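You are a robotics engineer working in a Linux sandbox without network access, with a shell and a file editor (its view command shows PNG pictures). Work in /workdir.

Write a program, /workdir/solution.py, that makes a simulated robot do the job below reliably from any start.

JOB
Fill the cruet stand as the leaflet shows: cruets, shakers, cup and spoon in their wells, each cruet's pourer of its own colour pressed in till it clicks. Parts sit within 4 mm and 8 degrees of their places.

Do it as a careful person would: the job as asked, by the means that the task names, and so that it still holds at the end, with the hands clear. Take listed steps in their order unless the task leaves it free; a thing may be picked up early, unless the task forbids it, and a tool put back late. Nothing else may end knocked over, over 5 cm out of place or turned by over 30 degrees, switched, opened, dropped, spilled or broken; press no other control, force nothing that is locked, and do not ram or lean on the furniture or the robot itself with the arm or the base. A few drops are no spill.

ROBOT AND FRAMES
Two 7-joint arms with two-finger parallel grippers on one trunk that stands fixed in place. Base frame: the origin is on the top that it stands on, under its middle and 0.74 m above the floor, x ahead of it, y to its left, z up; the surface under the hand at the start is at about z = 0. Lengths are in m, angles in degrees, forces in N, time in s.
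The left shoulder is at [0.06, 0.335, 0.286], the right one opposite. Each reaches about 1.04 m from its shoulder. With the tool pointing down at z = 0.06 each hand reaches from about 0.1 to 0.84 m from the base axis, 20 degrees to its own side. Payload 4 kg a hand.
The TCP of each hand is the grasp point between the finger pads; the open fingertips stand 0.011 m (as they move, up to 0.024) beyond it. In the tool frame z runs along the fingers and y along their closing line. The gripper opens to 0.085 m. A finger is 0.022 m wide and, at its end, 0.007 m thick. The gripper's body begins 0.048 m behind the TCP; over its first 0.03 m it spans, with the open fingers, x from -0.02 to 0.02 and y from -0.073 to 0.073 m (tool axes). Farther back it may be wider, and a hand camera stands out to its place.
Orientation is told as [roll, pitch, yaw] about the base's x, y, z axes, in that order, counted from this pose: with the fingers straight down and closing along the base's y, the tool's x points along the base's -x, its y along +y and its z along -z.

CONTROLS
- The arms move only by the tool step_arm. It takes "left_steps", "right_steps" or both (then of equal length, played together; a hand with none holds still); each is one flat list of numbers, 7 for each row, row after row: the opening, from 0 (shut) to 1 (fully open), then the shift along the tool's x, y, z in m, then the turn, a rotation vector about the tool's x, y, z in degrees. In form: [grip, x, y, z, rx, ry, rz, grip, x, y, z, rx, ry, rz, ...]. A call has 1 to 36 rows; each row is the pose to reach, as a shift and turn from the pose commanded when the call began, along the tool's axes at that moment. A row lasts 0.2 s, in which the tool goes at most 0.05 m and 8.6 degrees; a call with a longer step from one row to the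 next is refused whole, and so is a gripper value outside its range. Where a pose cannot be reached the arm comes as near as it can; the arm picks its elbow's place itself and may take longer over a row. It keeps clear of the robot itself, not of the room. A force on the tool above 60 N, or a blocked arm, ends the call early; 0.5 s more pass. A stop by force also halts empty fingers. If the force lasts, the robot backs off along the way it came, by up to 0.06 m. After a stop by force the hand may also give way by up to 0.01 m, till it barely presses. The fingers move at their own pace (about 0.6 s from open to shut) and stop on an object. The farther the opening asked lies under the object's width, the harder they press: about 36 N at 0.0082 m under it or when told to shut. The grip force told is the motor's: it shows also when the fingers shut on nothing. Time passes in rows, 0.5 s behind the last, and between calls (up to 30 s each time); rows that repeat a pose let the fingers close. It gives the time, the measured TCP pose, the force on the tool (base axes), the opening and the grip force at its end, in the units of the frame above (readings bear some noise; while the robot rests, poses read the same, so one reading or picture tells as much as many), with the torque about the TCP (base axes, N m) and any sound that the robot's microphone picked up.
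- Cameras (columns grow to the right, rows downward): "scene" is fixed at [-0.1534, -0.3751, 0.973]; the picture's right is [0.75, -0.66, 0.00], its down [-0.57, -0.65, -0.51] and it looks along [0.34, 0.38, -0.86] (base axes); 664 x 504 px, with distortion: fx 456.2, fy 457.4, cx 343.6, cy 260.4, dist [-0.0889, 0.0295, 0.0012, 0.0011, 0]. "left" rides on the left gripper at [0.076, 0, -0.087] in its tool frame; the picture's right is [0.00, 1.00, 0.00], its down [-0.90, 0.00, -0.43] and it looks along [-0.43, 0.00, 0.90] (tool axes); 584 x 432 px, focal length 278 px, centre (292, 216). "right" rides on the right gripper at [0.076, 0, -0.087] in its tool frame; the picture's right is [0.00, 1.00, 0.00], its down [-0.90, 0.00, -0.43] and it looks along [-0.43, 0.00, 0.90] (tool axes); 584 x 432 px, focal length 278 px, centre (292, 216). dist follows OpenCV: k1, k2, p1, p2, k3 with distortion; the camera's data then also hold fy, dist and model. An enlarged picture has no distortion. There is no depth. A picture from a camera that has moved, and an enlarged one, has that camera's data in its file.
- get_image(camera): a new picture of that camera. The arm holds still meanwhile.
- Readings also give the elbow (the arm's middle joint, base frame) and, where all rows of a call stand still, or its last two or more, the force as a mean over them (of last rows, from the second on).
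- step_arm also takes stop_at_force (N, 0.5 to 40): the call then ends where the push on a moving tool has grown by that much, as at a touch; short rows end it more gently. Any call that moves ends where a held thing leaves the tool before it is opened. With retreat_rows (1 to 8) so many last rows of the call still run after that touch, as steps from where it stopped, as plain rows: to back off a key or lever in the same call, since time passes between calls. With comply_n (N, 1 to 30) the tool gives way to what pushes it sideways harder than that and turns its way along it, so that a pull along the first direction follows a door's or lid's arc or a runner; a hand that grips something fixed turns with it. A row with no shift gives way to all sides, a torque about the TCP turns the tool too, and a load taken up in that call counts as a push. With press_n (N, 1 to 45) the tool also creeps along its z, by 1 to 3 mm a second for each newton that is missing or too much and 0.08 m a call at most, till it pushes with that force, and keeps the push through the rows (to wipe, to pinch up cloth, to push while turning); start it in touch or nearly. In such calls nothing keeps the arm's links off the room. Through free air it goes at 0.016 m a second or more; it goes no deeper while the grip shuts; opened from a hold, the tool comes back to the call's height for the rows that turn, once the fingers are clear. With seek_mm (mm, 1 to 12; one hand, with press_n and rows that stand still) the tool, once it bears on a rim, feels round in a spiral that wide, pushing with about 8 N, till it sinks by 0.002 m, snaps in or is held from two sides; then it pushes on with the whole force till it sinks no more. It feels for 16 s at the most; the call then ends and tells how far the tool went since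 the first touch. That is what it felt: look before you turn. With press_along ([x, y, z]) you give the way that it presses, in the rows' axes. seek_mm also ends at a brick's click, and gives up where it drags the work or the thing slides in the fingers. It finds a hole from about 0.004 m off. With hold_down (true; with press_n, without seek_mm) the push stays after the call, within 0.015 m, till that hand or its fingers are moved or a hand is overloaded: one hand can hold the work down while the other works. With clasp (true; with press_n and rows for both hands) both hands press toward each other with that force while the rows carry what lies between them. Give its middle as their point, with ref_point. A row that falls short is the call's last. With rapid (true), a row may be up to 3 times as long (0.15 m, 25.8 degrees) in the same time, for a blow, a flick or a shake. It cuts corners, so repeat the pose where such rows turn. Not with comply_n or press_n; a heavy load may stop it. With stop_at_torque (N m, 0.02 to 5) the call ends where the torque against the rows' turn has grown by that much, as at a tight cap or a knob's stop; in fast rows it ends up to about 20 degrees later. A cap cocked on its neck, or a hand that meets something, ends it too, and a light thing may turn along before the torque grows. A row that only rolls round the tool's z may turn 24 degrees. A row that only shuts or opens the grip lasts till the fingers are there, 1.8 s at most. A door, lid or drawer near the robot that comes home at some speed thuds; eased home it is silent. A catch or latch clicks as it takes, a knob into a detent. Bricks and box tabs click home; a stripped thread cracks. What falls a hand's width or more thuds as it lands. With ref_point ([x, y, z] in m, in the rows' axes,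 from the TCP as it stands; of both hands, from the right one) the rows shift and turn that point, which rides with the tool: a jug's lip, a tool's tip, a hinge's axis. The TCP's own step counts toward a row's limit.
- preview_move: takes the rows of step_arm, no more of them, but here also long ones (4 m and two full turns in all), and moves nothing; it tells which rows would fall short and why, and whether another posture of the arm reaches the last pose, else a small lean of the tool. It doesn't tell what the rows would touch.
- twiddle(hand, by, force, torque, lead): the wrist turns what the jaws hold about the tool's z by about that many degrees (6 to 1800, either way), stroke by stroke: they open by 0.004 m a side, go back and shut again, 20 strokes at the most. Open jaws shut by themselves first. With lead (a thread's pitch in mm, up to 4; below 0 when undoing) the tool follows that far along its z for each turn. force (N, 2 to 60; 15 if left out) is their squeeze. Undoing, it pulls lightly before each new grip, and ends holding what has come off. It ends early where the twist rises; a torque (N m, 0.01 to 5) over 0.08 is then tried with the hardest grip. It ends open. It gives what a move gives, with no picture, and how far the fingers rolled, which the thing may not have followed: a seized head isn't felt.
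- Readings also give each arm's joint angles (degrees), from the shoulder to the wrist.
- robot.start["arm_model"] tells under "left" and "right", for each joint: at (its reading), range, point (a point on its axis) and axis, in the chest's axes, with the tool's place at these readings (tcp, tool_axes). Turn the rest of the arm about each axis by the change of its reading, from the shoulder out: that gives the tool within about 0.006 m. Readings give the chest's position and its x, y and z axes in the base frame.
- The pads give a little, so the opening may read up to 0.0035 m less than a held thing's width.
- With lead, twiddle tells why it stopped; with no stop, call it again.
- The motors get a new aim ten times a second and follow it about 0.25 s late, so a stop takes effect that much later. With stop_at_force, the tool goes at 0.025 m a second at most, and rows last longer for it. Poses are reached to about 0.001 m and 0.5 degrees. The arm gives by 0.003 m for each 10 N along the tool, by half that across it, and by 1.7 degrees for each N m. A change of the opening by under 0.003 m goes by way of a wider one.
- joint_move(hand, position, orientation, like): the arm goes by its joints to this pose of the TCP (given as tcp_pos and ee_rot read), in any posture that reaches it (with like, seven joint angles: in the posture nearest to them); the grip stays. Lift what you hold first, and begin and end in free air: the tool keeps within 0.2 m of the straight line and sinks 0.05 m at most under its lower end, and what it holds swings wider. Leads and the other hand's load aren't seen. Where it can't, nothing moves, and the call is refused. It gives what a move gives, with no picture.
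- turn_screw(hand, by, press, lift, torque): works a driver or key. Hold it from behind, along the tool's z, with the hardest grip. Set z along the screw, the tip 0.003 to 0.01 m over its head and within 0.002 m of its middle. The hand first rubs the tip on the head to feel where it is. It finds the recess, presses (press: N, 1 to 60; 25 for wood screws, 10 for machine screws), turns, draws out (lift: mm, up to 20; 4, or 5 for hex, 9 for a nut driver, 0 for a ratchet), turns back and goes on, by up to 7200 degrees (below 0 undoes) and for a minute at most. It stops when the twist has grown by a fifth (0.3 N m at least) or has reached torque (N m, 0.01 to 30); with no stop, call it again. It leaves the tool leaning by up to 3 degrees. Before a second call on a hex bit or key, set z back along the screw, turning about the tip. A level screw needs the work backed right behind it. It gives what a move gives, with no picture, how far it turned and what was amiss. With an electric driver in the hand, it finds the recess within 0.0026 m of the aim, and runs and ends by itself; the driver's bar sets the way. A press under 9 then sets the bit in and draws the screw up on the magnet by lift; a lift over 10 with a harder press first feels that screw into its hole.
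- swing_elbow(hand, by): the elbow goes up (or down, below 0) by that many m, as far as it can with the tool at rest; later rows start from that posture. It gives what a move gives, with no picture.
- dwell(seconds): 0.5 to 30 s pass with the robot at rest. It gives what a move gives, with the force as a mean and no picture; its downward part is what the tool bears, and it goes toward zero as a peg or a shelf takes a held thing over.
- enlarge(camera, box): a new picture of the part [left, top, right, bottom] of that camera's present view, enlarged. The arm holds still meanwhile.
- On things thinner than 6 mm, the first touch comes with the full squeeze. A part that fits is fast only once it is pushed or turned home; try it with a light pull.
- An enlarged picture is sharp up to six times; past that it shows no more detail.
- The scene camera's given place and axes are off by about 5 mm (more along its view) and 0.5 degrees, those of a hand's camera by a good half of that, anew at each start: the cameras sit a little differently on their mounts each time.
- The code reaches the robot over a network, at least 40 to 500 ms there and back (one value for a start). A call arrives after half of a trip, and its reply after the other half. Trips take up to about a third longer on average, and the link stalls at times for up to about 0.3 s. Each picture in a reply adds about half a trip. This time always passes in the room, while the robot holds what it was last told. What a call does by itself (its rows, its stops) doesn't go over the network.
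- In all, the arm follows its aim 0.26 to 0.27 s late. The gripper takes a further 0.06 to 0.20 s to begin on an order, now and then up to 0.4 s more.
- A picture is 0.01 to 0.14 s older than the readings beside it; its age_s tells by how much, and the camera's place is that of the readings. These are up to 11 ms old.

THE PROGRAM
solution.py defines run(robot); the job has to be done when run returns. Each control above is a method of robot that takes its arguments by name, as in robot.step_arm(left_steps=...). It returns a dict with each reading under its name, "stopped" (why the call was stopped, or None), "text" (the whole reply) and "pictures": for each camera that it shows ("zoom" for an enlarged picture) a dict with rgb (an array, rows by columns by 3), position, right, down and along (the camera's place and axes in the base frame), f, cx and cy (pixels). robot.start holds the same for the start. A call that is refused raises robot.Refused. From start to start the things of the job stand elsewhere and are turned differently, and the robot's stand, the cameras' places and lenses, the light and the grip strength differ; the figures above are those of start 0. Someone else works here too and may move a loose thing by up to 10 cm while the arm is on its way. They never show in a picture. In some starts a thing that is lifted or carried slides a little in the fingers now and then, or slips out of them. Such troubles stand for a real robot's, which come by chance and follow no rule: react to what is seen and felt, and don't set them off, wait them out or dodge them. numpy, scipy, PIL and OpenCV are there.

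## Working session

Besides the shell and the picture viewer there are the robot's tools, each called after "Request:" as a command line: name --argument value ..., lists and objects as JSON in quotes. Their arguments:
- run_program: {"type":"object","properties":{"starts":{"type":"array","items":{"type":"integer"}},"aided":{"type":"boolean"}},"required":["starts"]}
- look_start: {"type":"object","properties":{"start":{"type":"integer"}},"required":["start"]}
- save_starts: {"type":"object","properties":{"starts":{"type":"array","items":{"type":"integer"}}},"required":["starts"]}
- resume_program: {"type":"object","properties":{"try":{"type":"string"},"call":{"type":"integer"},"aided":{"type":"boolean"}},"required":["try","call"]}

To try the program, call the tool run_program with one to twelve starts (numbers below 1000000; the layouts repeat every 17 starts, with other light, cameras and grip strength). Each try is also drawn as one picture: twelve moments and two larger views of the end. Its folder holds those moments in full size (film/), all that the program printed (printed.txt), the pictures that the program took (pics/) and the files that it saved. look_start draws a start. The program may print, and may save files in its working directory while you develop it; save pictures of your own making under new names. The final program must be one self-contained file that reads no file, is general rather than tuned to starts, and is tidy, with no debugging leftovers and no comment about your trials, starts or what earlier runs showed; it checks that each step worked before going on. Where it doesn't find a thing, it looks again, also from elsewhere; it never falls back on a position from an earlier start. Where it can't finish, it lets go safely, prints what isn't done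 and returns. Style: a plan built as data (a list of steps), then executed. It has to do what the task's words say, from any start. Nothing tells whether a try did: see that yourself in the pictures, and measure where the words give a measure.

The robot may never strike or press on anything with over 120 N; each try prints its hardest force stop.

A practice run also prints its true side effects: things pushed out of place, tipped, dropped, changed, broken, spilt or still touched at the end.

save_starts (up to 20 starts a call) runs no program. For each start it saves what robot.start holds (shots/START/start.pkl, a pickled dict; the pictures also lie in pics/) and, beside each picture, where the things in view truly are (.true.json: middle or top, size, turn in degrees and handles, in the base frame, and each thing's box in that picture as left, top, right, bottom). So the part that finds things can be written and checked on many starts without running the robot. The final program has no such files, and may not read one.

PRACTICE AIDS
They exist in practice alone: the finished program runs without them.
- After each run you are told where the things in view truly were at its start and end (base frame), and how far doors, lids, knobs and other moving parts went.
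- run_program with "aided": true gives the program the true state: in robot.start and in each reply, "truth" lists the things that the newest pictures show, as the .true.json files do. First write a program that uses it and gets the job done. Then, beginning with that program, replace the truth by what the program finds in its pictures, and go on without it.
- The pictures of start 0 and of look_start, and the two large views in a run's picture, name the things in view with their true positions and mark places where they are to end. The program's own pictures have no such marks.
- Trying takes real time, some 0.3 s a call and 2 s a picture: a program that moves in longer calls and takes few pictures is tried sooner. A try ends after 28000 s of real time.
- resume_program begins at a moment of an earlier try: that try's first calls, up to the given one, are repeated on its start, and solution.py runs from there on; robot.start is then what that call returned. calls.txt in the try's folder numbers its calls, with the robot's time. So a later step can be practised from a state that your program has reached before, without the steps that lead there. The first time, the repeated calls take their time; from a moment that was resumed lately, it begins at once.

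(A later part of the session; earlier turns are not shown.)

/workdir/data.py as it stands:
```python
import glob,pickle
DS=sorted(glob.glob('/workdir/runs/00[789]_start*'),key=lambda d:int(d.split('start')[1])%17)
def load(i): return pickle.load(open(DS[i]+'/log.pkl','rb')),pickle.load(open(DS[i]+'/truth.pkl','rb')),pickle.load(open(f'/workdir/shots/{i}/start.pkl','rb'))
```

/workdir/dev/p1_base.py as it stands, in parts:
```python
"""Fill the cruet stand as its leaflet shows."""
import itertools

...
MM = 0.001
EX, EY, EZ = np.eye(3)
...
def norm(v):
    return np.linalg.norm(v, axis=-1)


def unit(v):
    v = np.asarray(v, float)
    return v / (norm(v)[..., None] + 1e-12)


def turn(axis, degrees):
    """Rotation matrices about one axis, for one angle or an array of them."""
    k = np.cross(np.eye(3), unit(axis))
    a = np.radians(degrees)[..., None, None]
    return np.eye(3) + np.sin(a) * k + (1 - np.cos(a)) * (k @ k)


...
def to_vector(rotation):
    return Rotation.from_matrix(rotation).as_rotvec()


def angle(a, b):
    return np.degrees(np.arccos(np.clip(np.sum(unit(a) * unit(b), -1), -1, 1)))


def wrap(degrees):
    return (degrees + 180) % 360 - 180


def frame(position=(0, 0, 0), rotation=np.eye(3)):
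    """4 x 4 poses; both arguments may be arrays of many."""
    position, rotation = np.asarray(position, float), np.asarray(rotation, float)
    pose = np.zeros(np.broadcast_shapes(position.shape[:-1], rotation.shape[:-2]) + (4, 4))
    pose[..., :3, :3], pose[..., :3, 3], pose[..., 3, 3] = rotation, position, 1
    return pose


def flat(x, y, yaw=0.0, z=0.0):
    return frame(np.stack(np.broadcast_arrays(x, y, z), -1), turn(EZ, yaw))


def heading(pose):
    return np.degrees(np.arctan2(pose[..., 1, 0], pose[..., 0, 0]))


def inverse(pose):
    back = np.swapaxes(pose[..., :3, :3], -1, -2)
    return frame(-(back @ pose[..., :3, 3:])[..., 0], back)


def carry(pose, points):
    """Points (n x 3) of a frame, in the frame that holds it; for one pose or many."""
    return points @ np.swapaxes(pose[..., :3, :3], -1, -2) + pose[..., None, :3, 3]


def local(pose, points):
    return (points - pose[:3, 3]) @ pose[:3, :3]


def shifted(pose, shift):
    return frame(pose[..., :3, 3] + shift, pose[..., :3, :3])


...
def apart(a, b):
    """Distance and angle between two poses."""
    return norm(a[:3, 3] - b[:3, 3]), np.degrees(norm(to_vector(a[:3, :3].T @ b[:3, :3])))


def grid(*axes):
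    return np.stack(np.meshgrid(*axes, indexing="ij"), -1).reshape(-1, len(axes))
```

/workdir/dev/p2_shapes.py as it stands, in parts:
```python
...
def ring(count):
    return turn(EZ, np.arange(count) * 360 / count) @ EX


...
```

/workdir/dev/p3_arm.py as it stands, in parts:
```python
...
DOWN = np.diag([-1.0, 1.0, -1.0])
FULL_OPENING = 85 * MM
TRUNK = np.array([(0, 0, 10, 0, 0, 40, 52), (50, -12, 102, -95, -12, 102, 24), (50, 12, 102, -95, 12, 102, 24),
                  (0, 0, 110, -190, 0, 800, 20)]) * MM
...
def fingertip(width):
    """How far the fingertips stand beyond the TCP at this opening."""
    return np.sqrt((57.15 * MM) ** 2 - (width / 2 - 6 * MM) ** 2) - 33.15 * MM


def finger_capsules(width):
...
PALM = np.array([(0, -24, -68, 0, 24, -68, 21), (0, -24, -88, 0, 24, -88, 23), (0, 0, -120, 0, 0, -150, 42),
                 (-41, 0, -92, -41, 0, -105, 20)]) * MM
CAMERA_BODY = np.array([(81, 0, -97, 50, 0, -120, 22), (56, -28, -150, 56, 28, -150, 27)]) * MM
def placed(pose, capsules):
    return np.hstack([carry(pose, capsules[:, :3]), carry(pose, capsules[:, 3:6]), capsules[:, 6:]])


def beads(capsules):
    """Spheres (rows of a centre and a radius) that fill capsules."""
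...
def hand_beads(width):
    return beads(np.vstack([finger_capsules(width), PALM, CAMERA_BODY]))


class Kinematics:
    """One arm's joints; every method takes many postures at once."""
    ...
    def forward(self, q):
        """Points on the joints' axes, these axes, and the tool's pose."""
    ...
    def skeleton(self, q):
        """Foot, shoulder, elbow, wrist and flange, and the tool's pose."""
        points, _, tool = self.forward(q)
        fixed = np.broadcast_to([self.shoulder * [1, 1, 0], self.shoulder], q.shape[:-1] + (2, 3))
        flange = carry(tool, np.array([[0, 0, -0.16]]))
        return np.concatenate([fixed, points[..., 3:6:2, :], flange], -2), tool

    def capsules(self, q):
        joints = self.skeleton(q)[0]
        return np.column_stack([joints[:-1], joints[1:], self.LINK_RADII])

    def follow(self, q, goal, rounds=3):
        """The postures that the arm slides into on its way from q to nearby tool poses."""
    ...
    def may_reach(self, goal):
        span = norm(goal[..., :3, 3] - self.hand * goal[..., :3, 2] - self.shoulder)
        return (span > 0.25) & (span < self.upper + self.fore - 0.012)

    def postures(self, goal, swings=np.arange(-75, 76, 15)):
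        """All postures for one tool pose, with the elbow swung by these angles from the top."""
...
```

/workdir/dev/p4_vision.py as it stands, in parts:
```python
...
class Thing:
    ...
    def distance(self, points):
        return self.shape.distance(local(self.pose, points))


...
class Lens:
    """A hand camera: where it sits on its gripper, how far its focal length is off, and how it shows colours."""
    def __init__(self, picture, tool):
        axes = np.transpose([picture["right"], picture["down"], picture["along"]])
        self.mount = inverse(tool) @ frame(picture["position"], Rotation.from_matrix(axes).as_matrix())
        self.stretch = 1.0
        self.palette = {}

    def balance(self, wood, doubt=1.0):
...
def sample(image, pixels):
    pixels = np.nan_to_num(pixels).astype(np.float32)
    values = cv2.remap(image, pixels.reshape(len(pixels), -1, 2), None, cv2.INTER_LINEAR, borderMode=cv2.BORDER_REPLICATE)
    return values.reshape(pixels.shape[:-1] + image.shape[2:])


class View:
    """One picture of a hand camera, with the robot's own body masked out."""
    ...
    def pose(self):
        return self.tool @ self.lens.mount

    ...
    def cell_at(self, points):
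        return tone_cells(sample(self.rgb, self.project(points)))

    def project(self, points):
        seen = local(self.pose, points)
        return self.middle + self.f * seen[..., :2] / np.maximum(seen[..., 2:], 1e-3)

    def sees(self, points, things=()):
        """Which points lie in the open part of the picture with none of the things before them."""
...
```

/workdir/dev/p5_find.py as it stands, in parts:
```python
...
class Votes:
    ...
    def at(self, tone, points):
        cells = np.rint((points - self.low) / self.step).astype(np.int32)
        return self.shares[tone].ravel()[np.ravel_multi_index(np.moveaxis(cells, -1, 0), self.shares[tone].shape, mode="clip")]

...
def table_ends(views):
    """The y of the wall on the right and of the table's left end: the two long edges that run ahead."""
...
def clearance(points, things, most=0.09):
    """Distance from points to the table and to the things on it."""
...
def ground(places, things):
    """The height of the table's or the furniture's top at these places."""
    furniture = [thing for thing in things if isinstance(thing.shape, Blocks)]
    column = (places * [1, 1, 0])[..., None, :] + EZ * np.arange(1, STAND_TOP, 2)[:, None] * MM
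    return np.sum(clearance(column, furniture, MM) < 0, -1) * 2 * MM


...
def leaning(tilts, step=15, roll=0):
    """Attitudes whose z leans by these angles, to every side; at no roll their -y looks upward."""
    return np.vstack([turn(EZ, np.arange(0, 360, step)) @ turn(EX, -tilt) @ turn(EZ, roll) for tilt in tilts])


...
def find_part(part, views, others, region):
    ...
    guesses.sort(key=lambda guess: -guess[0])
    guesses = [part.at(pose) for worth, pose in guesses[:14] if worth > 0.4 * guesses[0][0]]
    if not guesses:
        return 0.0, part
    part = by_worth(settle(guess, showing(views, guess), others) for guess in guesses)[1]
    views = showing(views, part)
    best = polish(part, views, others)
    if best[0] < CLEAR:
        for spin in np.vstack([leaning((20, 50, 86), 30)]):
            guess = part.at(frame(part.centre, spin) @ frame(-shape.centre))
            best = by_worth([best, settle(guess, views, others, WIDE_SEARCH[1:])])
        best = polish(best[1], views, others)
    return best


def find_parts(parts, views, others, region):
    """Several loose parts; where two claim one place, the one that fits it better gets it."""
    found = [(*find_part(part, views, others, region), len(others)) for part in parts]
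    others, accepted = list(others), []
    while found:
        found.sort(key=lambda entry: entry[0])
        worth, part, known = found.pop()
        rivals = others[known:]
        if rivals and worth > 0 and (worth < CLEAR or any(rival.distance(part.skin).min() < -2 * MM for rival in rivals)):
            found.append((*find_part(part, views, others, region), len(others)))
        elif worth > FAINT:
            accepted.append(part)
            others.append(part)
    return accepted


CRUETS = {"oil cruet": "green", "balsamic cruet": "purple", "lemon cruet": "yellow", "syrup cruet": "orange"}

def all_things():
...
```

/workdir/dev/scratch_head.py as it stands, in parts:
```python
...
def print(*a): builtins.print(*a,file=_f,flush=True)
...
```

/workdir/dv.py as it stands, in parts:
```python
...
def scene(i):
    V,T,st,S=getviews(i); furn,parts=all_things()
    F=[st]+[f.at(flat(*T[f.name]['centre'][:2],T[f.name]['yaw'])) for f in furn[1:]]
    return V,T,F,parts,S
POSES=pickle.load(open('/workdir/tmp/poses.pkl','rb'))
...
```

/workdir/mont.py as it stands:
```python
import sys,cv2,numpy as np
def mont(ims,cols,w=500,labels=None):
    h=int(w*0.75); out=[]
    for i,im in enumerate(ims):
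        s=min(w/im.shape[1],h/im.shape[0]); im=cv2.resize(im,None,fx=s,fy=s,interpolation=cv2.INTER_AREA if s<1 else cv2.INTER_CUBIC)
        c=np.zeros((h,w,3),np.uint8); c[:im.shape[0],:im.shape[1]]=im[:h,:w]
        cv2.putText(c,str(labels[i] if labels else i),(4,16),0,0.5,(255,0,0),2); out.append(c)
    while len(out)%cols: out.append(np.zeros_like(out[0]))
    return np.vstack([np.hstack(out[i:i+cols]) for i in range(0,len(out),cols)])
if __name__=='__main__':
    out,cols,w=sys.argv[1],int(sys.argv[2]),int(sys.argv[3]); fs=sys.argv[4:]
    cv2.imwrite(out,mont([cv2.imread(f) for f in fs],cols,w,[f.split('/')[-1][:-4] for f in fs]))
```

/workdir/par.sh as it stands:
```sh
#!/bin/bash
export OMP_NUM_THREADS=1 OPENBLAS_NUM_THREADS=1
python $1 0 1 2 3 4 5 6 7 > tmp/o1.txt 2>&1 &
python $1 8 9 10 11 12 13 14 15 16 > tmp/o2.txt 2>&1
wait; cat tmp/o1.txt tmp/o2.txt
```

View /workdir/tmp/a.png

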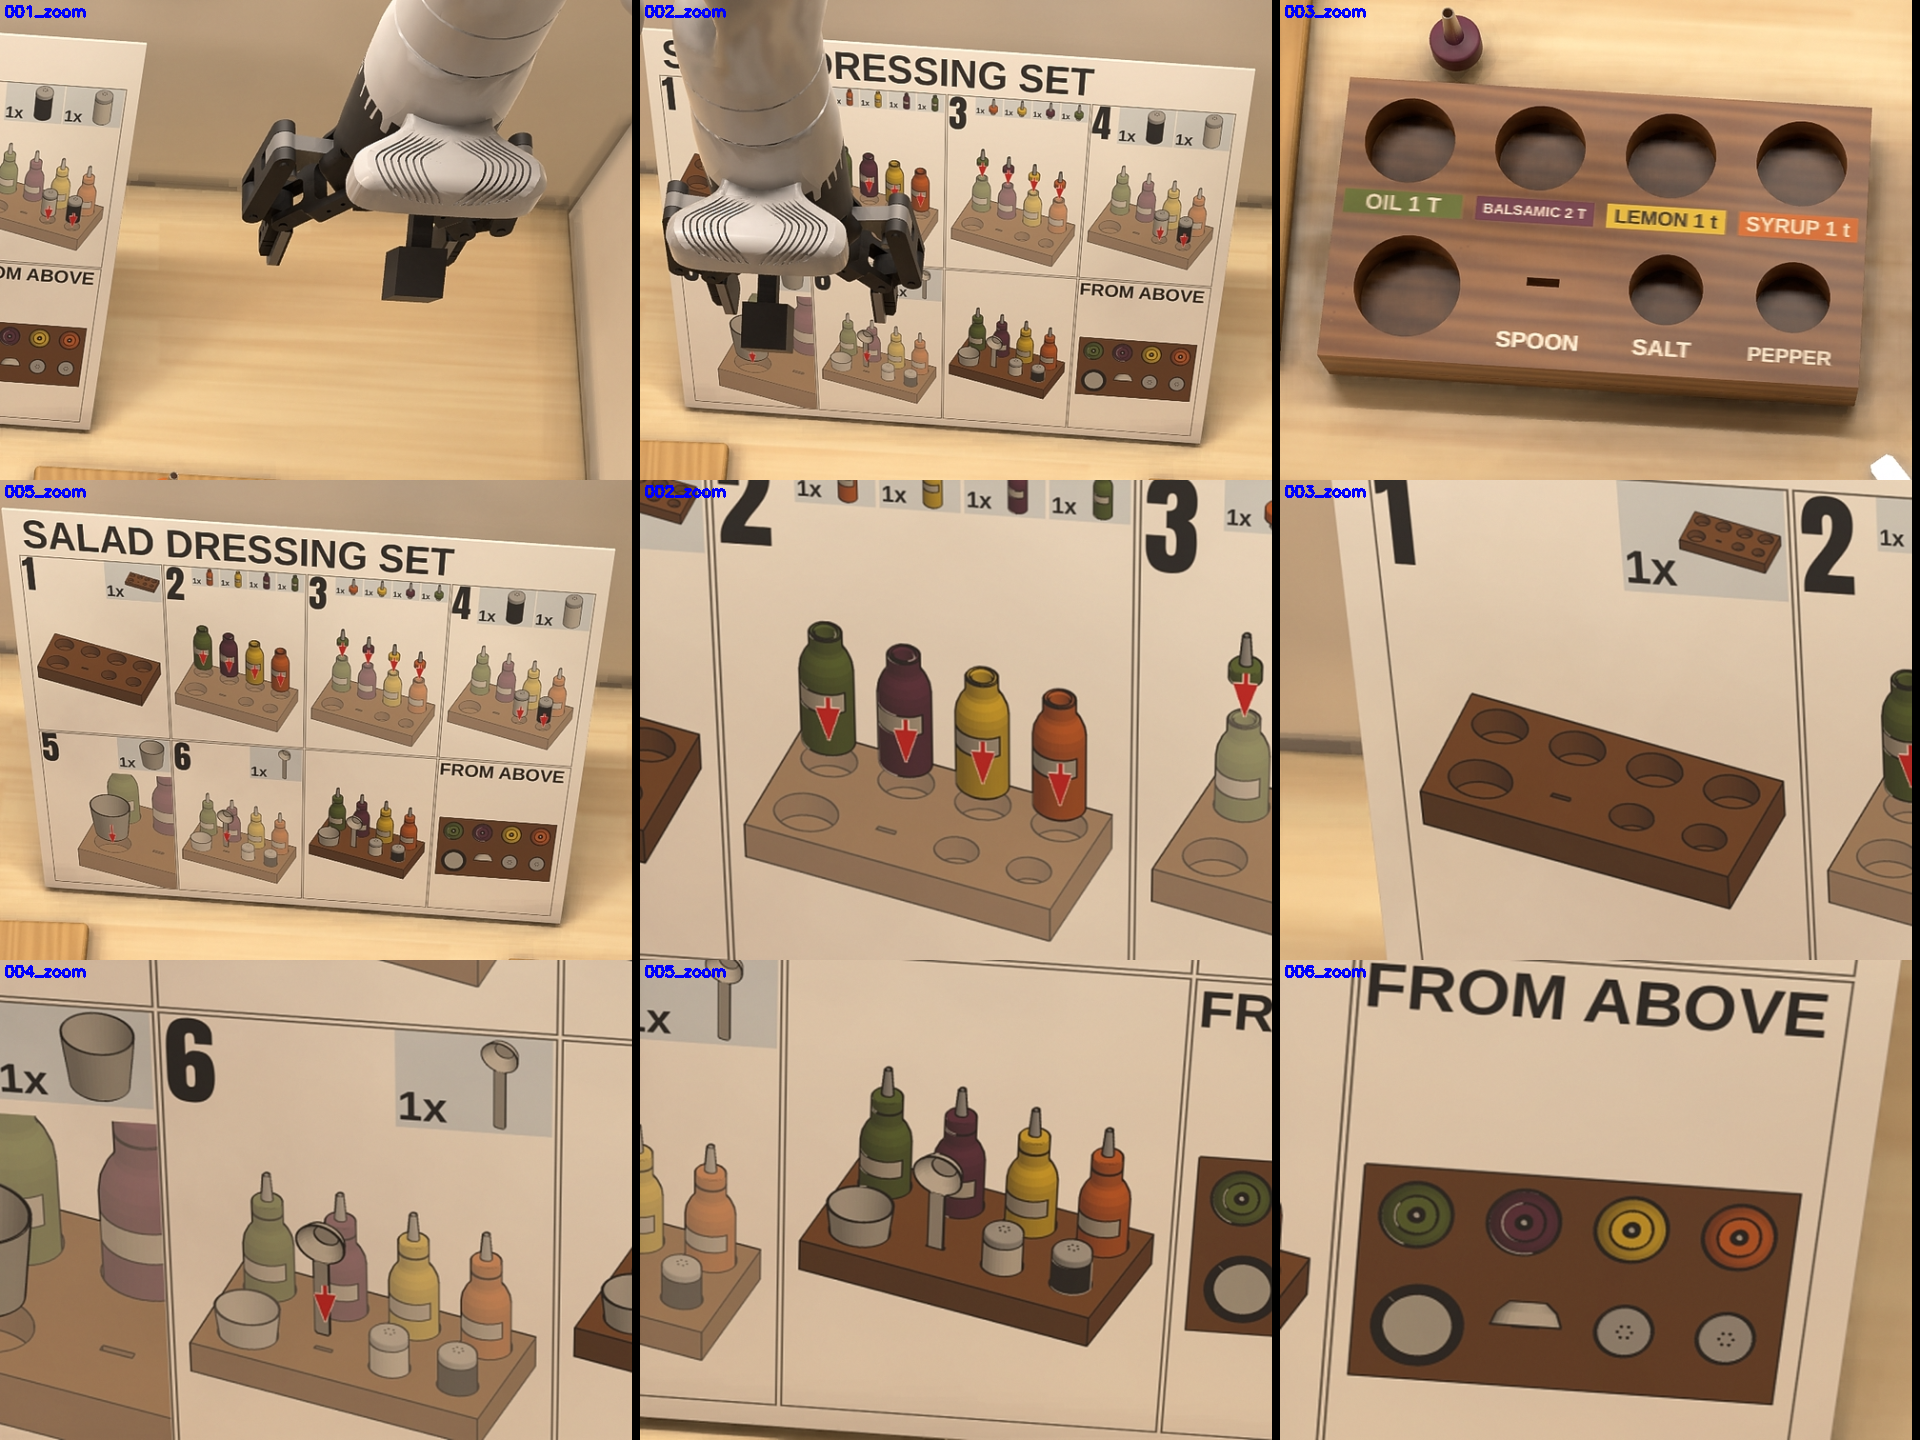

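```bash
cd /workdir
python - <<'EOF'
s=open('dev/p5_find.py').read()
s=s.replace("any(rival.distance(part.skin).min() < -2 * MM for rival in rivals)","clearance((part.skin + part.centre) / 2, rivals).min() < 0")
s=s.replace('''        for spin in np.vstack([leaning((20, 50, 86), 30)]):
            guess = part.at(frame(part.centre, spin) @ frame(-shape.centre))
''','''        pivot = np.vstack([points for _, points in marks]).mean(0)
        for spin in leaning((20, 50, 88), 30):
            guess = part.at(frame(carry(part.pose, pivot[None])[0], spin) @ frame(-pivot))
            guess = part.at(shifted(guess.pose, EZ * (ground(guess.centre, others) - guess.skin[:, 2].min())))
''')
s=s.replace('''CRUETS = {''','''def labelled(cruet, views, others):
    """The cruet turned about its axis so that its label lies towards its -y, and how plainly the label shows."""
    out = ring(360)
    points = carry(cruet.pose, ((22.3 * out[:, None] + EZ * np.array([42, 50.5, 65.5, 74])[:, None]) * MM).reshape(-1, 3))
    paler, weights = np.zeros(360), np.zeros(360)
    for view in views:
        sight = view.pose[:3, 3] - points[1::4]
        weight = np.maximum(np.sum(out @ cruet.pose[:3, :3].T * unit(sight), 1) - 0.2, 0) * view.f / norm(sight)
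        weight *= view.sees(points, [cruet, *others]).reshape(360, 4).all(1)
        blue = np.log(sample(view.rgb, view.project(points))[:, 2] + 8).reshape(360, 4)
        paler += weight * np.clip((blue[:, 1:3].mean(1) - blue[:, ::3].mean(1)) / 0.3 - 1, -1, 1)
        weights += weight
    shown = np.minimum(weights / 150, 1)
    evidence = paler / (weights + 1e-6) * shown
    window = ndimage.gaussian_filter1d(ndimage.uniform_filter1d(evidence, 121, mode="wrap"), 1.5, mode="wrap")
    window += 0.01 * ndimage.gaussian_filter1d(evidence, 40, mode="wrap")
    middle = np.argmax(window)
    return cruet.at(cruet.pose @ flat(0, 0, middle + 90.0)), window[middle]


CRUETS = {''')
open('dev/p5_find.py','w').write(s)
EOF
cat > t22.py <<'EOF'
from dv import *
lay=[int(a) for a in sys.argv[1:]] or range(17)
for i in lay:
    V,T,F,parts,S=scene(i); out=[]
    G=[p.at(POSES[i][p.name]) for p in parts]
    for g in G[:4]:
        t=T[g.name]
        if t['tilt']>2: continue
        tp=g.pose; h=g.at(flat(*tp[:2,3],0,tp[2,3]))
        h,w=labelled(h,V,F+[o for o in G if o is not g]); out.append('%s %.2f %5.0f'%(g.name[:3],w,wrap(heading(h.pose)-t['yaw'])))
    # colour order on the stand
    st=F[0]; order=[]
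    for x in (-100.5,-33.5,33.5,100.5):
        P=carry(st.pose,grid(x+np.linspace(-28,28,20),[3,4,5,12,13],[38.2])*MM)
        sc={c:np.concatenate([v.lens.palette[c][v.cell_at(P)][v.sees(P)] for v in V if v.tag=='stand']).mean() for c in CRUETS.values()}
        order.append(max(sc,key=sc.get)[0])
    print(i,''.join(order),' | '.join(out))
EOF
./par.sh t22.py
```

```text
0 gpyo oil 0.51    -1 | bal 0.26    -1 | lem 0.81     6 | syr -0.03    -9
1 gpyo oil 0.14     4 | syr -0.01    46
2 gpyo oil 0.62     5 | bal 0.02     0 | lem -0.06    -2 | syr 0.49    -6
3 gpyo oil 0.98    -2 | bal 0.72    -0 | lem 0.75    -3 | syr 0.92     4
4 gpyo oil 0.99    -0 | lem 0.88     7 | syr 0.14    -5
5 gpyo oil 0.10     4 | bal 0.49    -5 | lem -0.00   -32 | syr -0.00   -25
6 gpyo lem 0.48    -6 | syr 0.97     1
7 gpyo oil -0.01   -11 | lem 0.95     1 | syr -0.01   -47
8 gpyo oil 0.60    -2 | bal 0.77     0 | lem 0.36     7 | syr 0.89    -2
9 gpyo oil 0.70    -3 | bal 0.88    -1 | lem 0.93     1 | syr 0.70    -1
10 gpyo oil 0.96    -1 | bal 0.74     1 | lem 0.88     2 | syr 0.45    -0
11 gpyo oil 0.69    -0 | bal 0.98    -0 | syr 0.65     1
12 gpyo bal 0.91    -2 | lem 0.25     1 | syr 0.98    -1
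13 gpyo oil 0.99    -1 | bal -0.00     9 | syr 0.69    -5
14 gpyo oil 0.69    -1 | bal 0.24     3 | syr 0.85     0
15 gpyo oil 0.92    -4 | bal 0.96    -1 | lem 0.54    -5 | syr 0.55    -6
16 gpyo oil 0.96    -2 | bal 0.66     1 | syr 0.99    -1
```

```bash
cd /workdir && ls dev
cat > dev/p6_move.py <<'EOF'


# ---------------------------------------------------------------- moving

class Mishap(Exception):
    """Something went otherwise than planned; the step may be tried again."""


class Dropped(Mishap):
    """What was held has left the fingers."""


class Room:
    """What is known of the walls and of the things on the table."""

    def __init__(self):
        self.things = {}
        self.bounds = np.array([[0.0, -0.435], [0.68, 0.8]])
        self.unseen_height = 0.27

    def without(self, *names):
        return [thing for name, thing in self.things.items() if name not in names]

    def gaps(self, points, things):
        walls = np.minimum(points[..., 1] - self.bounds[0, 1], self.bounds[1, 0] - points[..., 0])
        return np.minimum(clearance(points, things), walls)

    def around(self, place, reach):
        return np.clip(place[:2] + np.array([[-reach], [reach]]), self.bounds[0] + 5 * MM, self.bounds[1] - 5 * MM)

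    def hand_gaps(self, tools, spheres, things):
        """For each tool pose, the least clearance of these spheres of the tool's frame."""
        points = carry(tools, spheres[:, :3])
        return (np.minimum(self.gaps(points, things), points[..., 2] - self.unseen_height) - spheres[:, 3]).min(-1)


def capsule_gaps(points, capsules):
    starts, spans = capsules[..., None, :, :3], (capsules[..., 3:6] - capsules[..., :3])[..., None, :, :]
    offsets = points[..., None, :] - starts
    shares = np.clip(np.sum(offsets * spans, -1) / np.sum(spans ** 2, -1), 0, 1)
    return (norm(offsets - shares[..., None] * spans) - capsules[..., None, :, 6]).min(-1)


class Arm:
    """One arm with its gripper and camera: what it can reach, and its moves."""
    BULK = beads(np.array([(0, -60, -70, 0, 60, -70, 25), (0, 0, 0, 0, 0, -150, 40), (75, 0, -100, 50, 0, -150, 40)]) * MM)
    WAY_MARGIN = 18 * MM

    def __init__(self, robot, hand, readings, room):
        self.robot, self.hand, self.readings, self.room = robot, hand, readings, room
        self.kinematics = Kinematics(robot.start, hand)
        self.lens = Lens(robot.start["pictures"][hand], self.tool)
        self.random = np.random.default_rng(0)
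        self.opening, self.load, self.partner = FULL_OPENING, None, None
        self.parking, self.parked_body = None, None

    def reading(self, name):
        return np.array(self.readings[f"{self.hand}_{name}"], float)

    @property
    def tool(self):
        spin = Rotation.from_euler("xyz", self.reading("ee_rot"), degrees=True).as_matrix()
        return frame(self.reading("tcp_pos"), spin @ DOWN)

    @property
    def posture(self):
        return self.reading("joint angles")

    @property
    def width(self):
        return float(np.clip(self.reading("width"), 0, FULL_OPENING))

    @property
    def held(self):
        """The load, which is kept in the tool's frame, where it now is."""
        return self.load.at(self.tool @ self.load.pose)

    def body(self, q=None):
        tool = self.tool if q is None else self.kinematics.forward(q)[2]
        return np.vstack([self.kinematics.capsules(self.posture if q is None else q),
                          placed(tool, np.vstack([finger_capsules(self.width), PALM, CAMERA_BODY]))])

    def spheres(self):
        """The hand and its load."""
        hand = hand_beads(self.width)
        return hand if self.load is None else np.vstack([hand, np.pad(self.load.skin, ((0, 0), (0, 1)))])

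    def link_gaps(self, q, things, partner_body):
        """For each posture, the room that the arm has to spare against the things, the walls and the robot."""
        joints, tools = self.kinematics.skeleton(q)
        links = np.concatenate([np.linspace(joints[:, i], joints[:, i + 1], 8, axis=1) for i in (1, 2, 3)], 1)
        radii = np.repeat(Kinematics.LINK_RADII[1:], 8)
        margins = np.repeat([20 * MM, 20 * MM, 6 * MM], 8)
        room = (self.room.gaps(links, things) - radii - margins)[:, 2:].min(1)
        points, radii = np.hstack([links, carry(tools, self.BULK[:, :3])]), np.append(radii, self.BULK[:, 3])
        own = np.concatenate([joints[:, :2], joints[:, 1:3], np.full((len(q), 2, 1), 0.056)], -1)
        robot = np.minimum((capsule_gaps(points, np.vstack([TRUNK, partner_body])) - radii).min(1),
                           (capsule_gaps(points[:, 15:], own) - radii[15:]).min(1))
        return np.minimum(room, robot - 25 * MM)

    def posture_for(self, tools, things, near=None):
        """The cost and the best posture in which to begin a short way through these tool poses, or None."""
        kinematics = self.kinematics
        if not kinematics.may_reach(np.array(tools)).all():
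            return None
        first = q = kinematics.postures(tools[0])
        costs = np.abs(q - (self.posture if near is None else near)).max(1, initial=0) / 70
        for i, tool in enumerate(tools):
            if not len(q):
                return None
            q, before = kinematics.follow(q, tool, 4) if i else q, q
            slack, gaps = kinematics.slack(q), self.link_gaps(q, things, self.partner.parked_body)
            costs = costs + (np.maximum(22 - slack, 0) / 8 + np.maximum(0.035 - gaps, 0) / 0.02
                             + 4 * (0.71 - kinematics.skeleton(q)[0][:, 2, 2])) / len(tools)
            turning = apart(tools[i - 1], tool)[1] if i else 0
            good = (slack > 4) & (gaps > 0) & (np.abs(q - before).max(1) < 30 + turning)
            first, q, costs = first[good], q[good], costs[good]
        return (costs.min(), first[costs.argmin()]) if len(q) else None

    def route(self, goal):
        """Postures from here to the goal such that the joints may go straight from each to the next."""
        kinematics, things, start = self.kinematics, self.room.without(), self.posture
        spheres, partner = self.spheres(), self.partner.body()

        def spare(q):
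            hand = self.room.hand_gaps(kinematics.forward(q)[2], spheres, things) - self.WAY_MARGIN
            return np.stack([hand, self.link_gaps(q, things, partner)], 1)

        def raised(q, height):
            for _ in range(3):
                tool = kinematics.forward(q)[2]
                q = kinematics.follow(q, shifted(tool, EZ * np.clip(height - tool[2, 3], 0, 0.12)))
            return q

        ends = np.minimum(spare(np.array([start, goal])), 0) - 2 * MM
        for attempt in range(250):
            height = (0, 0.16, 0.21, 0.26, 0.31, 0.37)[attempt] if attempt < 6 else self.random.uniform(0.2, 0.42)
            way = [start, raised(start, height), raised(goal, height), goal]
            if attempt >= 6:
                middle = (way[1] + way[2]) / 2 + self.random.normal(0, min(10 + attempt / 3, 45), 7)
                way.insert(2, raised(middle, height))
            if kinematics.slack(np.array(way[1:-1])).min() < 3:
                continue
            way = [way[0]] + [b for a, b in zip(way, way[1:]) if np.abs(b - a).max() > 1e-3]
            steps = np.vstack([np.linspace(a, b, int(np.abs(b - a).max() / 2.5) + 2) for a, b in zip(way, way[1:])] or [start])
            gone = np.append(0, np.cumsum(np.abs(np.diff(steps, axis=0)).max(1)))[:, None]
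            least = np.minimum(np.minimum(ends[0] + 0.3 * MM * gone, ends[1] + 0.3 * MM * (gone[-1] - gone)), 0)
            if all((spare(steps[i::4]) > least[i::4]).all() for i in range(min(4, len(steps)))):
                return way
        raise Mishap(f"no clear way for the {self.hand} arm")

    def order(self, control, **arguments):
        try:
            reply = getattr(self.robot, control)(**arguments)
        except self.robot.Refused as refusal:
            raise Mishap(f"{control} was refused: {refusal}") from None
        self.readings.update(reply)
        if self.load is not None and self.width < 3 * MM:
            self.room.things[self.load.name], self.load = self.held, None
            raise Dropped("it slipped out of the fingers")
        return reply

    def travel(self, tool, posture):
        """Go to a tool pose in free air by the joints."""
        way = self.route(posture)
        stops = [q for a, b in zip(way, way[1:]) for q in np.linspace(a, b, int(np.abs(b - a).max() / 45) + 2)[1:]]
        for q, pose in zip(stops, [self.kinematics.forward(q)[2] for q in stops[:-1]] + [tool]):
            angles = Rotation.from_matrix(pose[:3, :3] @ DOWN).as_euler("xyz", degrees=True)
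            reply = self.order("joint_move", hand=self.hand, position=pose[:3, 3].tolist(),
                               orientation=angles.tolist(), like=q.tolist())
            if reply["stopped"]:
                self.order("dwell", seconds=0.6)
                raise Mishap(f"the {self.hand} arm stopped on its way: {reply['stopped']}")
        self.order("dwell", seconds=0.5)

    def rows(self, rows, **options):
        rows = np.column_stack([np.full(len(rows), self.opening / FULL_OPENING), rows])
        return self.order("step_arm", **{f"{self.hand}_steps": rows.ravel().tolist()}, **options)

    def move(self, tool, pace=0.02, **options):
        """Go straight to a nearby tool pose."""
        step = inverse(self.tool) @ tool
        row = np.append(step[:3, 3], np.degrees(to_vector(step[:3, :3])))
        count = int(min(max(norm(row[:3]) / pace, norm(row[3:]) / 7), 32)) + 1
        return self.rows(np.minimum(np.arange(1, count + 3) / count, 1)[:, None] * row, **options)

    def arrive(self, tool):
        """Go straight to a nearby tool pose in free air, closely."""
        for _ in range(3):
            distance, turning = apart(self.tool, tool)
            if distance < 0.35 * MM and turning < 0.25:
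                return
            self.move(tool)
        if apart(self.tool, tool)[0] > 3 * MM:
            raise Mishap(f"the {self.hand} arm falls short")

    def set_opening(self, width):
        self.opening = min(width, FULL_OPENING)
        if abs(self.opening - self.width) > 2 * MM:
            self.rows(np.zeros((1, 6)))
            self.order("dwell", seconds=0.5)

    def park(self):
        if apart(self.tool, self.parking[0])[0] > 0.02:
            self.travel(*self.parking)

    def picture(self, of=None, spare=1.35):
        """A view through the hand's camera; enlarged round some points, if they are given."""
        body = np.vstack([TRUNK, self.partner.body(), self.kinematics.capsules(self.posture)[:3],
                          placed(self.tool, np.vstack([finger_capsules(self.width), PALM]))])
        if of is None:
            return View(self.robot.get_image(camera=self.hand)["pictures"][self.hand], self.lens, self.tool, body)
        pixels = self.lens.pixels(self.tool, of)
        size = self.lens.size * np.clip(spare * np.max(np.ptp(pixels, axis=0) / self.lens.size), 0.25, 1)
        corner = np.clip((pixels.min(0) + pixels.max(0) - size) / 2, 0, self.lens.size - size)
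        box = np.rint(np.append(corner, corner + size)).astype(int).tolist()
        return View(self.robot.enlarge(camera=self.hand, box=box)["pictures"]["zoom"], self.lens, self.tool, body)
EOF
python - <<'EOF'
s=open('dev/p4_vision.py').read()
s=s.replace("""        self.stretch = 1.0
        self.palette = {}
""","""        self.size, self.focal = np.array(picture["rgb"].shape[1::-1]), picture["f"]
        self.stretch, self.palette = 1.0, {}

    def pixels(self, tool, points):
        seen = local(tool @ self.mount, points)
        return self.size / 2 + self.focal * seen[:, :2] / np.maximum(seen[:, 2:], 0.02)
""")
open('dev/p4_vision.py','w').write(s)
s=open('dev/p3_arm.py').read()
s=s.replace("""    return beads(np.vstack([finger_capsules(width), PALM, CAMERA_BODY]))""","""    \"\"\"The gripper as spheres, with a margin on its body.\"\"\"
    return np.vstack([beads(finger_capsules(width)), beads(np.vstack([PALM, CAMERA_BODY])) + [0, 0, 0, 5 * MM]])""")
open('dev/p3_arm.py','w').write(s)
EOF
cat > dev/p7_plan.py <<'EOF'


# ---------------------------------------------------------------- choosing grasps and viewpoints

# Where a shape may be held, in mm and degrees: the height on its axis, its width there, how far the
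# fingertips go past that point, the slants of the tool from the axis, and a cost.
HOLDS = {
    CRUET: [(112, 26.2, 9, (0, 15), 0), (113, 26.2, 7, (30, 45), 0.5), (62, 44, 11, (45, 60, 75, 90), 0.5)],
    POURER: [(22, 26.8, 6.5, (0, 15), 0), (21, 26.8, 5, (30, 60), 0.3), (20, 26.8, 3, (45,), 0.6),
             (22, 26.8, 6, (75, 90), 0.3), (46, 7.6, 6, (0, 30, 60, 90), 6), (20, 26.8, 4, (120, 150), 1)],
    SHAKER: [(54, 35, 12, (0, 15), 0), (50, 35, 8, (30, 60, 75, 90), 0.2), (50, 35, 6, (45,), 0.3), (20, 35, 7, (135,), 1)],
    CUP: [(52, 57.6, 14, (0, 15), 0), (51, 57.6, 11, (30, 45, 60, 75, 90), 0.3), (18, 50, 10, (135,), 1)],
    SPOON: [(68, 14, 3, (45, 60), 0), (72, 14, 4, (75, 90), 0), (58, 14, 2, (37,), 0.5),
            (110.5, 45, 6, (15, 22, 30), 1), (110.5, 45, 8, (45, 60, 90), 1)],
}
FINGER_ROOM, RELEASE_ROOM = 12 * MM, 9 * MM
BACK_OFF, LIFT = 50 * MM, 45 * MM
ROLLS = frame(0 * EX, turn(EZ, np.arange(0, 360, 15)))
Grasp = collections.namedtuple("Grasp", "tool width cost")
Pick = collections.namedtuple("Pick", "cost arm grasp posture")
Place = collections.namedtuple("Place", "cost goal posture")


def grasps(shape):
    """Tool poses in a part's frame; a round part's may be rolled about its axis."""
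    for height, width, bite, slants, cost in HOLDS[shape]:
        for slant, flip, roll in itertools.product(slants, (0, 180), (-90, 90) if shape is SPOON else (0,)):
            tool = frame(EZ * height * MM, turn(EZ, roll) @ turn(EY, slant) @ DOWN @ turn(EZ, flip))
            yield Grasp(tool @ frame(EZ * (bite * MM - fingertip(width * MM))), width * MM, cost)


def backed(tool, distance=BACK_OFF):
    return tool @ frame(-EZ * distance)


def rolled(shape, pose):
    """The poses in which a part looks the same, but for a label."""
    return pose[None] if shape is SPOON else pose @ ROLLS


class Planner:
    """Chooses how a part is taken and put, by the room that hand and arm have."""

    def __init__(self, room, arms):
        self.room, self.arms = room, arms

    def hand_costs(self, tools, sweeps):
        """The cost of each tool pose, by its slant and by the tightest of some (poses, spheres, things)."""
        costs = (angle(tools[:, :3, 2], -EZ) / 50) ** 2
        gaps = np.where(costs < 3.4, 1.0, -1.0)
        for poses, spheres, things in sweeps:
            if (alive := gaps > 1.5 * MM).any():
                gaps[alive] = np.minimum(gaps[alive], self.room.hand_gaps(poses[alive], spheres, things))
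        return np.where(gaps > 1.5 * MM, costs + (np.maximum(7 * MM - gaps, 0) / (3 * MM)) ** 2, np.inf)

    def pick_costs(self, part, grasp):
        """The grasp at every roll that the part allows, and what each costs."""
        up = part.pose[2, :3]
        rolls = rolled(part.shape, flat(0, 0, 0 if part.shape is SPOON else np.degrees(np.arctan2(up[1], up[0]))))
        tools, others = part.pose @ rolls @ grasp.tool, self.room.without(part.name)
        shut, spread = hand_beads(grasp.width), hand_beads(grasp.width + FINGER_ROOM)
        costs = self.hand_costs(tools, [(tools, shut, others)] + [(backed(tools, d), spread, others) for d in (0, 0.025, BACK_OFF)]
                                + [(shifted(tools, EZ * rise), shut, others) for rise in (LIFT / 2, LIFT)])
        lever = norm(tools[:, :2, 3] - part.centre[:2])
        return rolls @ grasp.tool, costs + (lever / (25 * MM)) ** 2 * (part.shape is CRUET)

    def place_costs(self, part, grasp, goal, mates):
        """The goal at every roll that the part allows, and what it costs to put the part there in this grasp."""
        goals = rolled(part.shape, goal)
        tools = goals @ grasp.tool
        others = self.room.without(part.name, *(set(mates) - {"stand"}))
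        strangers = self.room.without(part.name, *mates)
        column = np.vstack([part.at(goal).skin + EZ * rise for rise in (3 * MM, LIFT / 2, LIFT)])
        if clearance(column, strangers).min() < 2 * MM:
            return goals, np.full(len(goals), np.inf)
        shut, spread = hand_beads(grasp.width), hand_beads(grasp.width + RELEASE_ROOM)
        return goals, self.hand_costs(tools, [(backed(tools, d), spread, others) for d in (0, 0.025, BACK_OFF)]
                                      + [(shifted(tools, EZ * rise), shut, others) for rise in (0, LIFT / 2, LIFT)])

    @staticmethod
    def cheapest(costs, solve):
        """Of the choices with these first costs, the one with the least cost in all: (cost, index, posture)."""
        best = None
        for i in np.argsort(costs)[:np.isfinite(costs).sum()]:
            if best and best[0] < costs[i] + 1.2:
                break
            if (found := solve(i)) and (not best or costs[i] + found[0] < best[0]):
                best = costs[i] + found[0], i, found[1]
        return best

    def pick(self, arm, part, grasp, tools, costs):
        others = self.room.without(part.name)

        def solve(i):
            tool = part.pose @ tools[i]
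            return arm.posture_for([backed(tool), tool, shifted(tool, EZ * LIFT)], others)

        best = self.cheapest(costs, solve)
        return best and Pick(best[0], arm, grasp._replace(tool=tools[best[1]]), best[2])

    def place(self, arm, part, grasp, goals, costs, near=None):
        others = self.room.without(part.name)

        def solve(i):
            tool = goals[i] @ grasp.tool
            return arm.posture_for([shifted(tool, EZ * LIFT), tool, backed(tool)], others, near)

        best = self.cheapest(costs, solve)
        return best and Place(best[0], goals[best[1]], best[2])

    def transfer(self, part, goal, mates, picks=None, shunned=()):
        """The best pick after which the part can be put at the goal, or None; picks remembers work done."""
        picks, choices = {} if picks is None else picks, []
        for number, grasp in enumerate(grasps(part.shape)):
            if number not in picks:
                picks[number] = self.pick_costs(part, grasp)
            if np.isfinite(picks[number][1]).any():
                places = self.place_costs(part, grasp, goal, mates)
                choices += [(grasp.cost + picks[number][1].min() + places[1].min(), number, grasp, places, arm)
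                            for arm in self.arms]
        best = None
        for least, number, grasp, places, arm in sorted(choices, key=lambda choice: choice[0]):
            if least + 2.5 > (best.cost if best else 1e9):
                break
            if (number, arm) not in picks:
                tools, costs = picks[number]
                costs = costs + [4 * sum(a is arm and apart(part.pose @ tool, b) < (0.01, 0) and
                                         apart(part.pose @ tool, b)[1] < 20 for a, b in shunned) for tool in tools]
                picks[number, arm] = self.pick(arm, part, grasp, tools, costs)
            if (pick := picks[number, arm]) and (place := self.place(arm, part, grasp, *places, pick.posture)):
                if not best or grasp.cost + pick.cost + place.cost < best.cost:
                    best = pick._replace(cost=grasp.cost + pick.cost + place.cost)
        return best

    def rests(self, part, count=5):
        """Poses in which the part may be set down at a free spot, the upright ones first."""
        others, stand = self.room.without(part.name), self.room.things["stand"]
        spots = grid(np.arange(0.14, 0.56, 0.02), np.arange(-0.36, 0.5, 0.02), [0])
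        foot = ring(8) * (70 * MM if part.shape is SPOON else 30 * MM)
        floors = ground(spots[:, None] + np.vstack([foot, foot / 2]), others)
        spots[:, 2] = floors[:, 0]
        spare = self.room.gaps(spots + EZ * 0.09, others) + clearance(spots + EZ * 0.09, [
            thing for thing in others if not isinstance(thing.shape, Blocks)] + [stand])
        crowd = clearance(spots[:, None] + EZ * 25 * MM + foot, [
            thing for thing in others if thing.shape not in (BOARD, DRYING_BOARD)]).min(1)
        costs = norm((spots[:, :2] - [0.38, np.clip(part.centre[1], -0.25, 0.25)]) * [1.5, 1]) - 4 * spare
        costs[(np.ptp(floors, axis=1) > 0) | (floors[:, 0] > 15 * MM) | (crowd < 20 * MM)] = np.inf
        chosen = []
        while len(chosen) < count and np.isfinite(costs).any():
            chosen.append(spots[costs.argmin()])
            costs[norm(spots - chosen[-1]) < 0.11] = np.inf
        if part.shape is SPOON:
            groups = [leaning((82.2,), 30)]
        else:
            groups = [np.eye(3)[None], leaning((84.5 if part.shape is CUP else 90,), 45)]
        for spins, spot in itertools.product(groups, chosen):
            for spin in spins:
                guess = part.at(frame(spot, spin) @ frame(-part.shape.centre))
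                yield shifted(guess.pose, EZ * (spot[2] - guess.skin[:, 2].min()))


ATTITUDES = np.vstack([(turn(EZ, side) @ turn(EY, lean) @ turn(EZ, -side)) @ turn(EZ, np.arange(0, 360, 30)) @ DOWN
                       for lean, side in [(0, 0)] + list(itertools.product((14, 28), range(0, 360, 45)))])
SIGHT = unit([-0.24, 0, 1])


def viewpoint(arm, target, points, distance, earlier, wish=None):
    """A tool pose and posture from which the camera shows the points well, unlike the earlier views, or None."""
    sights = ATTITUDES @ SIGHT
    eyes = target - distance * sights
    tools = frame(eyes - ATTITUDES @ arm.lens.mount[:3, 3], ATTITUDES)
    things = arm.room.without()
    hiders = [thing for thing in things if thing.distance(target[None])[0] > 3 * MM]
    probes = points[:, None] + (eyes[:, None] - points)[:, :, None] * np.linspace(0.06, 0.6, 10)[:, None]
    hidden = ((clearance(probes, hiders, MM) < 0) | (capsule_gaps(probes, arm.body()[:1]) < 0)).any(2).mean(1)
    costs = (norm(tools[:, :3, 3] - arm.tool[:3, 3]) / 0.25 + 5 * hidden + (np.abs(angle(sights, -EZ) - 28) / 20) ** 2
             + angle(ATTITUDES[:, :, 0], arm.tool[:3, 0]) / 70 + angle(ATTITUDES[:, :, 2], -EZ) / 40)
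    for view in earlier:
        costs += (np.maximum(42 - angle(sights, target - view.pose[:3, 3]), 0) / 10) ** 2
    costs += wish(tools, sights) if wish else 0
    costs[arm.room.hand_gaps(tools, arm.spheres(), things) < 25 * MM] = np.inf
    best = Planner.cheapest(costs, lambda i: arm.posture_for([tools[i]], things))
    return best and (tools[best[1]], best[2])
EOF
sed -i 's/^import itertools$/import collections\nimport itertools/' dev/p1_base.py
```

```text
base0.py
collect1.py
kin0.py
p1_base.py
p2_shapes.py
p3_arm.py
p4_vision.py
p5_find.py
phys1_body.py
scratch_head.py
```

```bash
cd /workdir && cat >> dv.py <<'EOF'
class Fake:
    class Refused(Exception): pass
    def __init__(s,S): s.start=S
def world(i):
    L,T,S=load(i); furn,parts=all_things(); sp=pickle.load(open('/workdir/tmp/calib.pkl','rb'))[i][0]
    room=Room(); room.unseen_height=0
    for t in [furn[0].at(sp)]+[f.at(flat(*T[f.name]['centre'][:2],T[f.name]['yaw'])) for f in furn[1:]]+[p.at(POSES[i][p.name]) for p in parts]: room.things[t.name]=t
    wall=[-.554,-.704,-.452,-.602,-.554,-.554,-.554,-.656,-.755,-.605,-.554,-.653,-.653,-.656,-.503,-.455,-.653][i]
    room.bounds=np.array([[0,wall],[room.things['leaflet'].skin[:,0].max(),wall+1.21]])
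    R=dict(S); arms=[Arm(Fake(S),h,R,room) for h in HANDS]; arms[0].partner,arms[1].partner=arms[1],arms[0]
    for a in arms: a.parked_body=a.body()
    for a,p in zip(arms,((0.36,0.48,0.42),(0.36,-0.33,0.42))):
        tool=frame(p,turn(EZ,180)@DOWN); a.parking=tool,a.posture_for([tool],[])[1]; a.parked_body=a.body(a.parking[1]); setq(a,a.parking[1])
    return room,arms,parts
def setq(a,q):
    t=a.kinematics.forward(q)[2]; a.readings[a.hand+'_joint angles']=q; a.readings[a.hand+'_tcp_pos']=t[:3,3]; a.readings[a.hand+'_ee_rot']=Rotation.from_matrix(t[:3,:3]@DOWN).as_euler('xyz',degrees=True)
EOF
cat > t23.py <<'EOF'
from dv import *
lay=[int(a) for a in sys.argv[1:]] or range(17)
def seat(room,n):
    st=room.things['stand'].pose
    if n in WELLS: return st@flat(WELLS[n][0]*MM,WELLS[n][1]*MM,0,14*MM),['stand']
    if n=='spoon': return st@flat(SLOT[0]*MM,SLOT[1]*MM,0,14*MM),['stand']
    c=[k for k,v in CRUETS.items() if n.startswith(v)][0]
    return room.things[c].pose@frame(EZ*0.104),[c]
def desc(p): return '%s%.0f/%.0f c%.1f'%(p.arm.hand[0],angle(p.grasp.tool[:3,2],-EZ),p.grasp.width*1e3,p.cost)
for i in lay:
    room,arms,parts=world(i); pl=Planner(room,arms); out=[]; t0=time.time()
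    for p in parts:
        part=room.things[p.name]; goal,mates=seat(room,p.name); picks={}; t1=time.time()
        b=pl.transfer(part,goal,mates,picks)
        s=p.name[:3]+('_' if part.pose[2,2]<0.9 else '')+' '
        if b: s+=desc(b)
        else:
            s+='**NO(%s)'%('pick ok' if any(v for k,v in picks.items() if isinstance(k,tuple)) else 'no pick tried')
            for k,rest in enumerate(pl.rests(part)):
                b=pl.transfer(part,rest,[],picks)
                if b:
                    room.things[p.name]=part.at(rest); b2=pl.transfer(part.at(rest),goal,mates); room.things[p.name]=part
                    if b2: s+=' via#%d '%k+desc(b)+' > '+desc(b2); break
            else: s+=' **FAIL'
        if time.time()-t1>4: s+=' (%.0fs)'%(time.time()-t1)
        out.append(s); room.things[p.name]=part.at(goal)
    print(i,'%.0fs'%(time.time()-t0),' | '.join(out),flush=True)
EOF
timeout 560 ./par.sh t23.py
```

```text
(no output)
```

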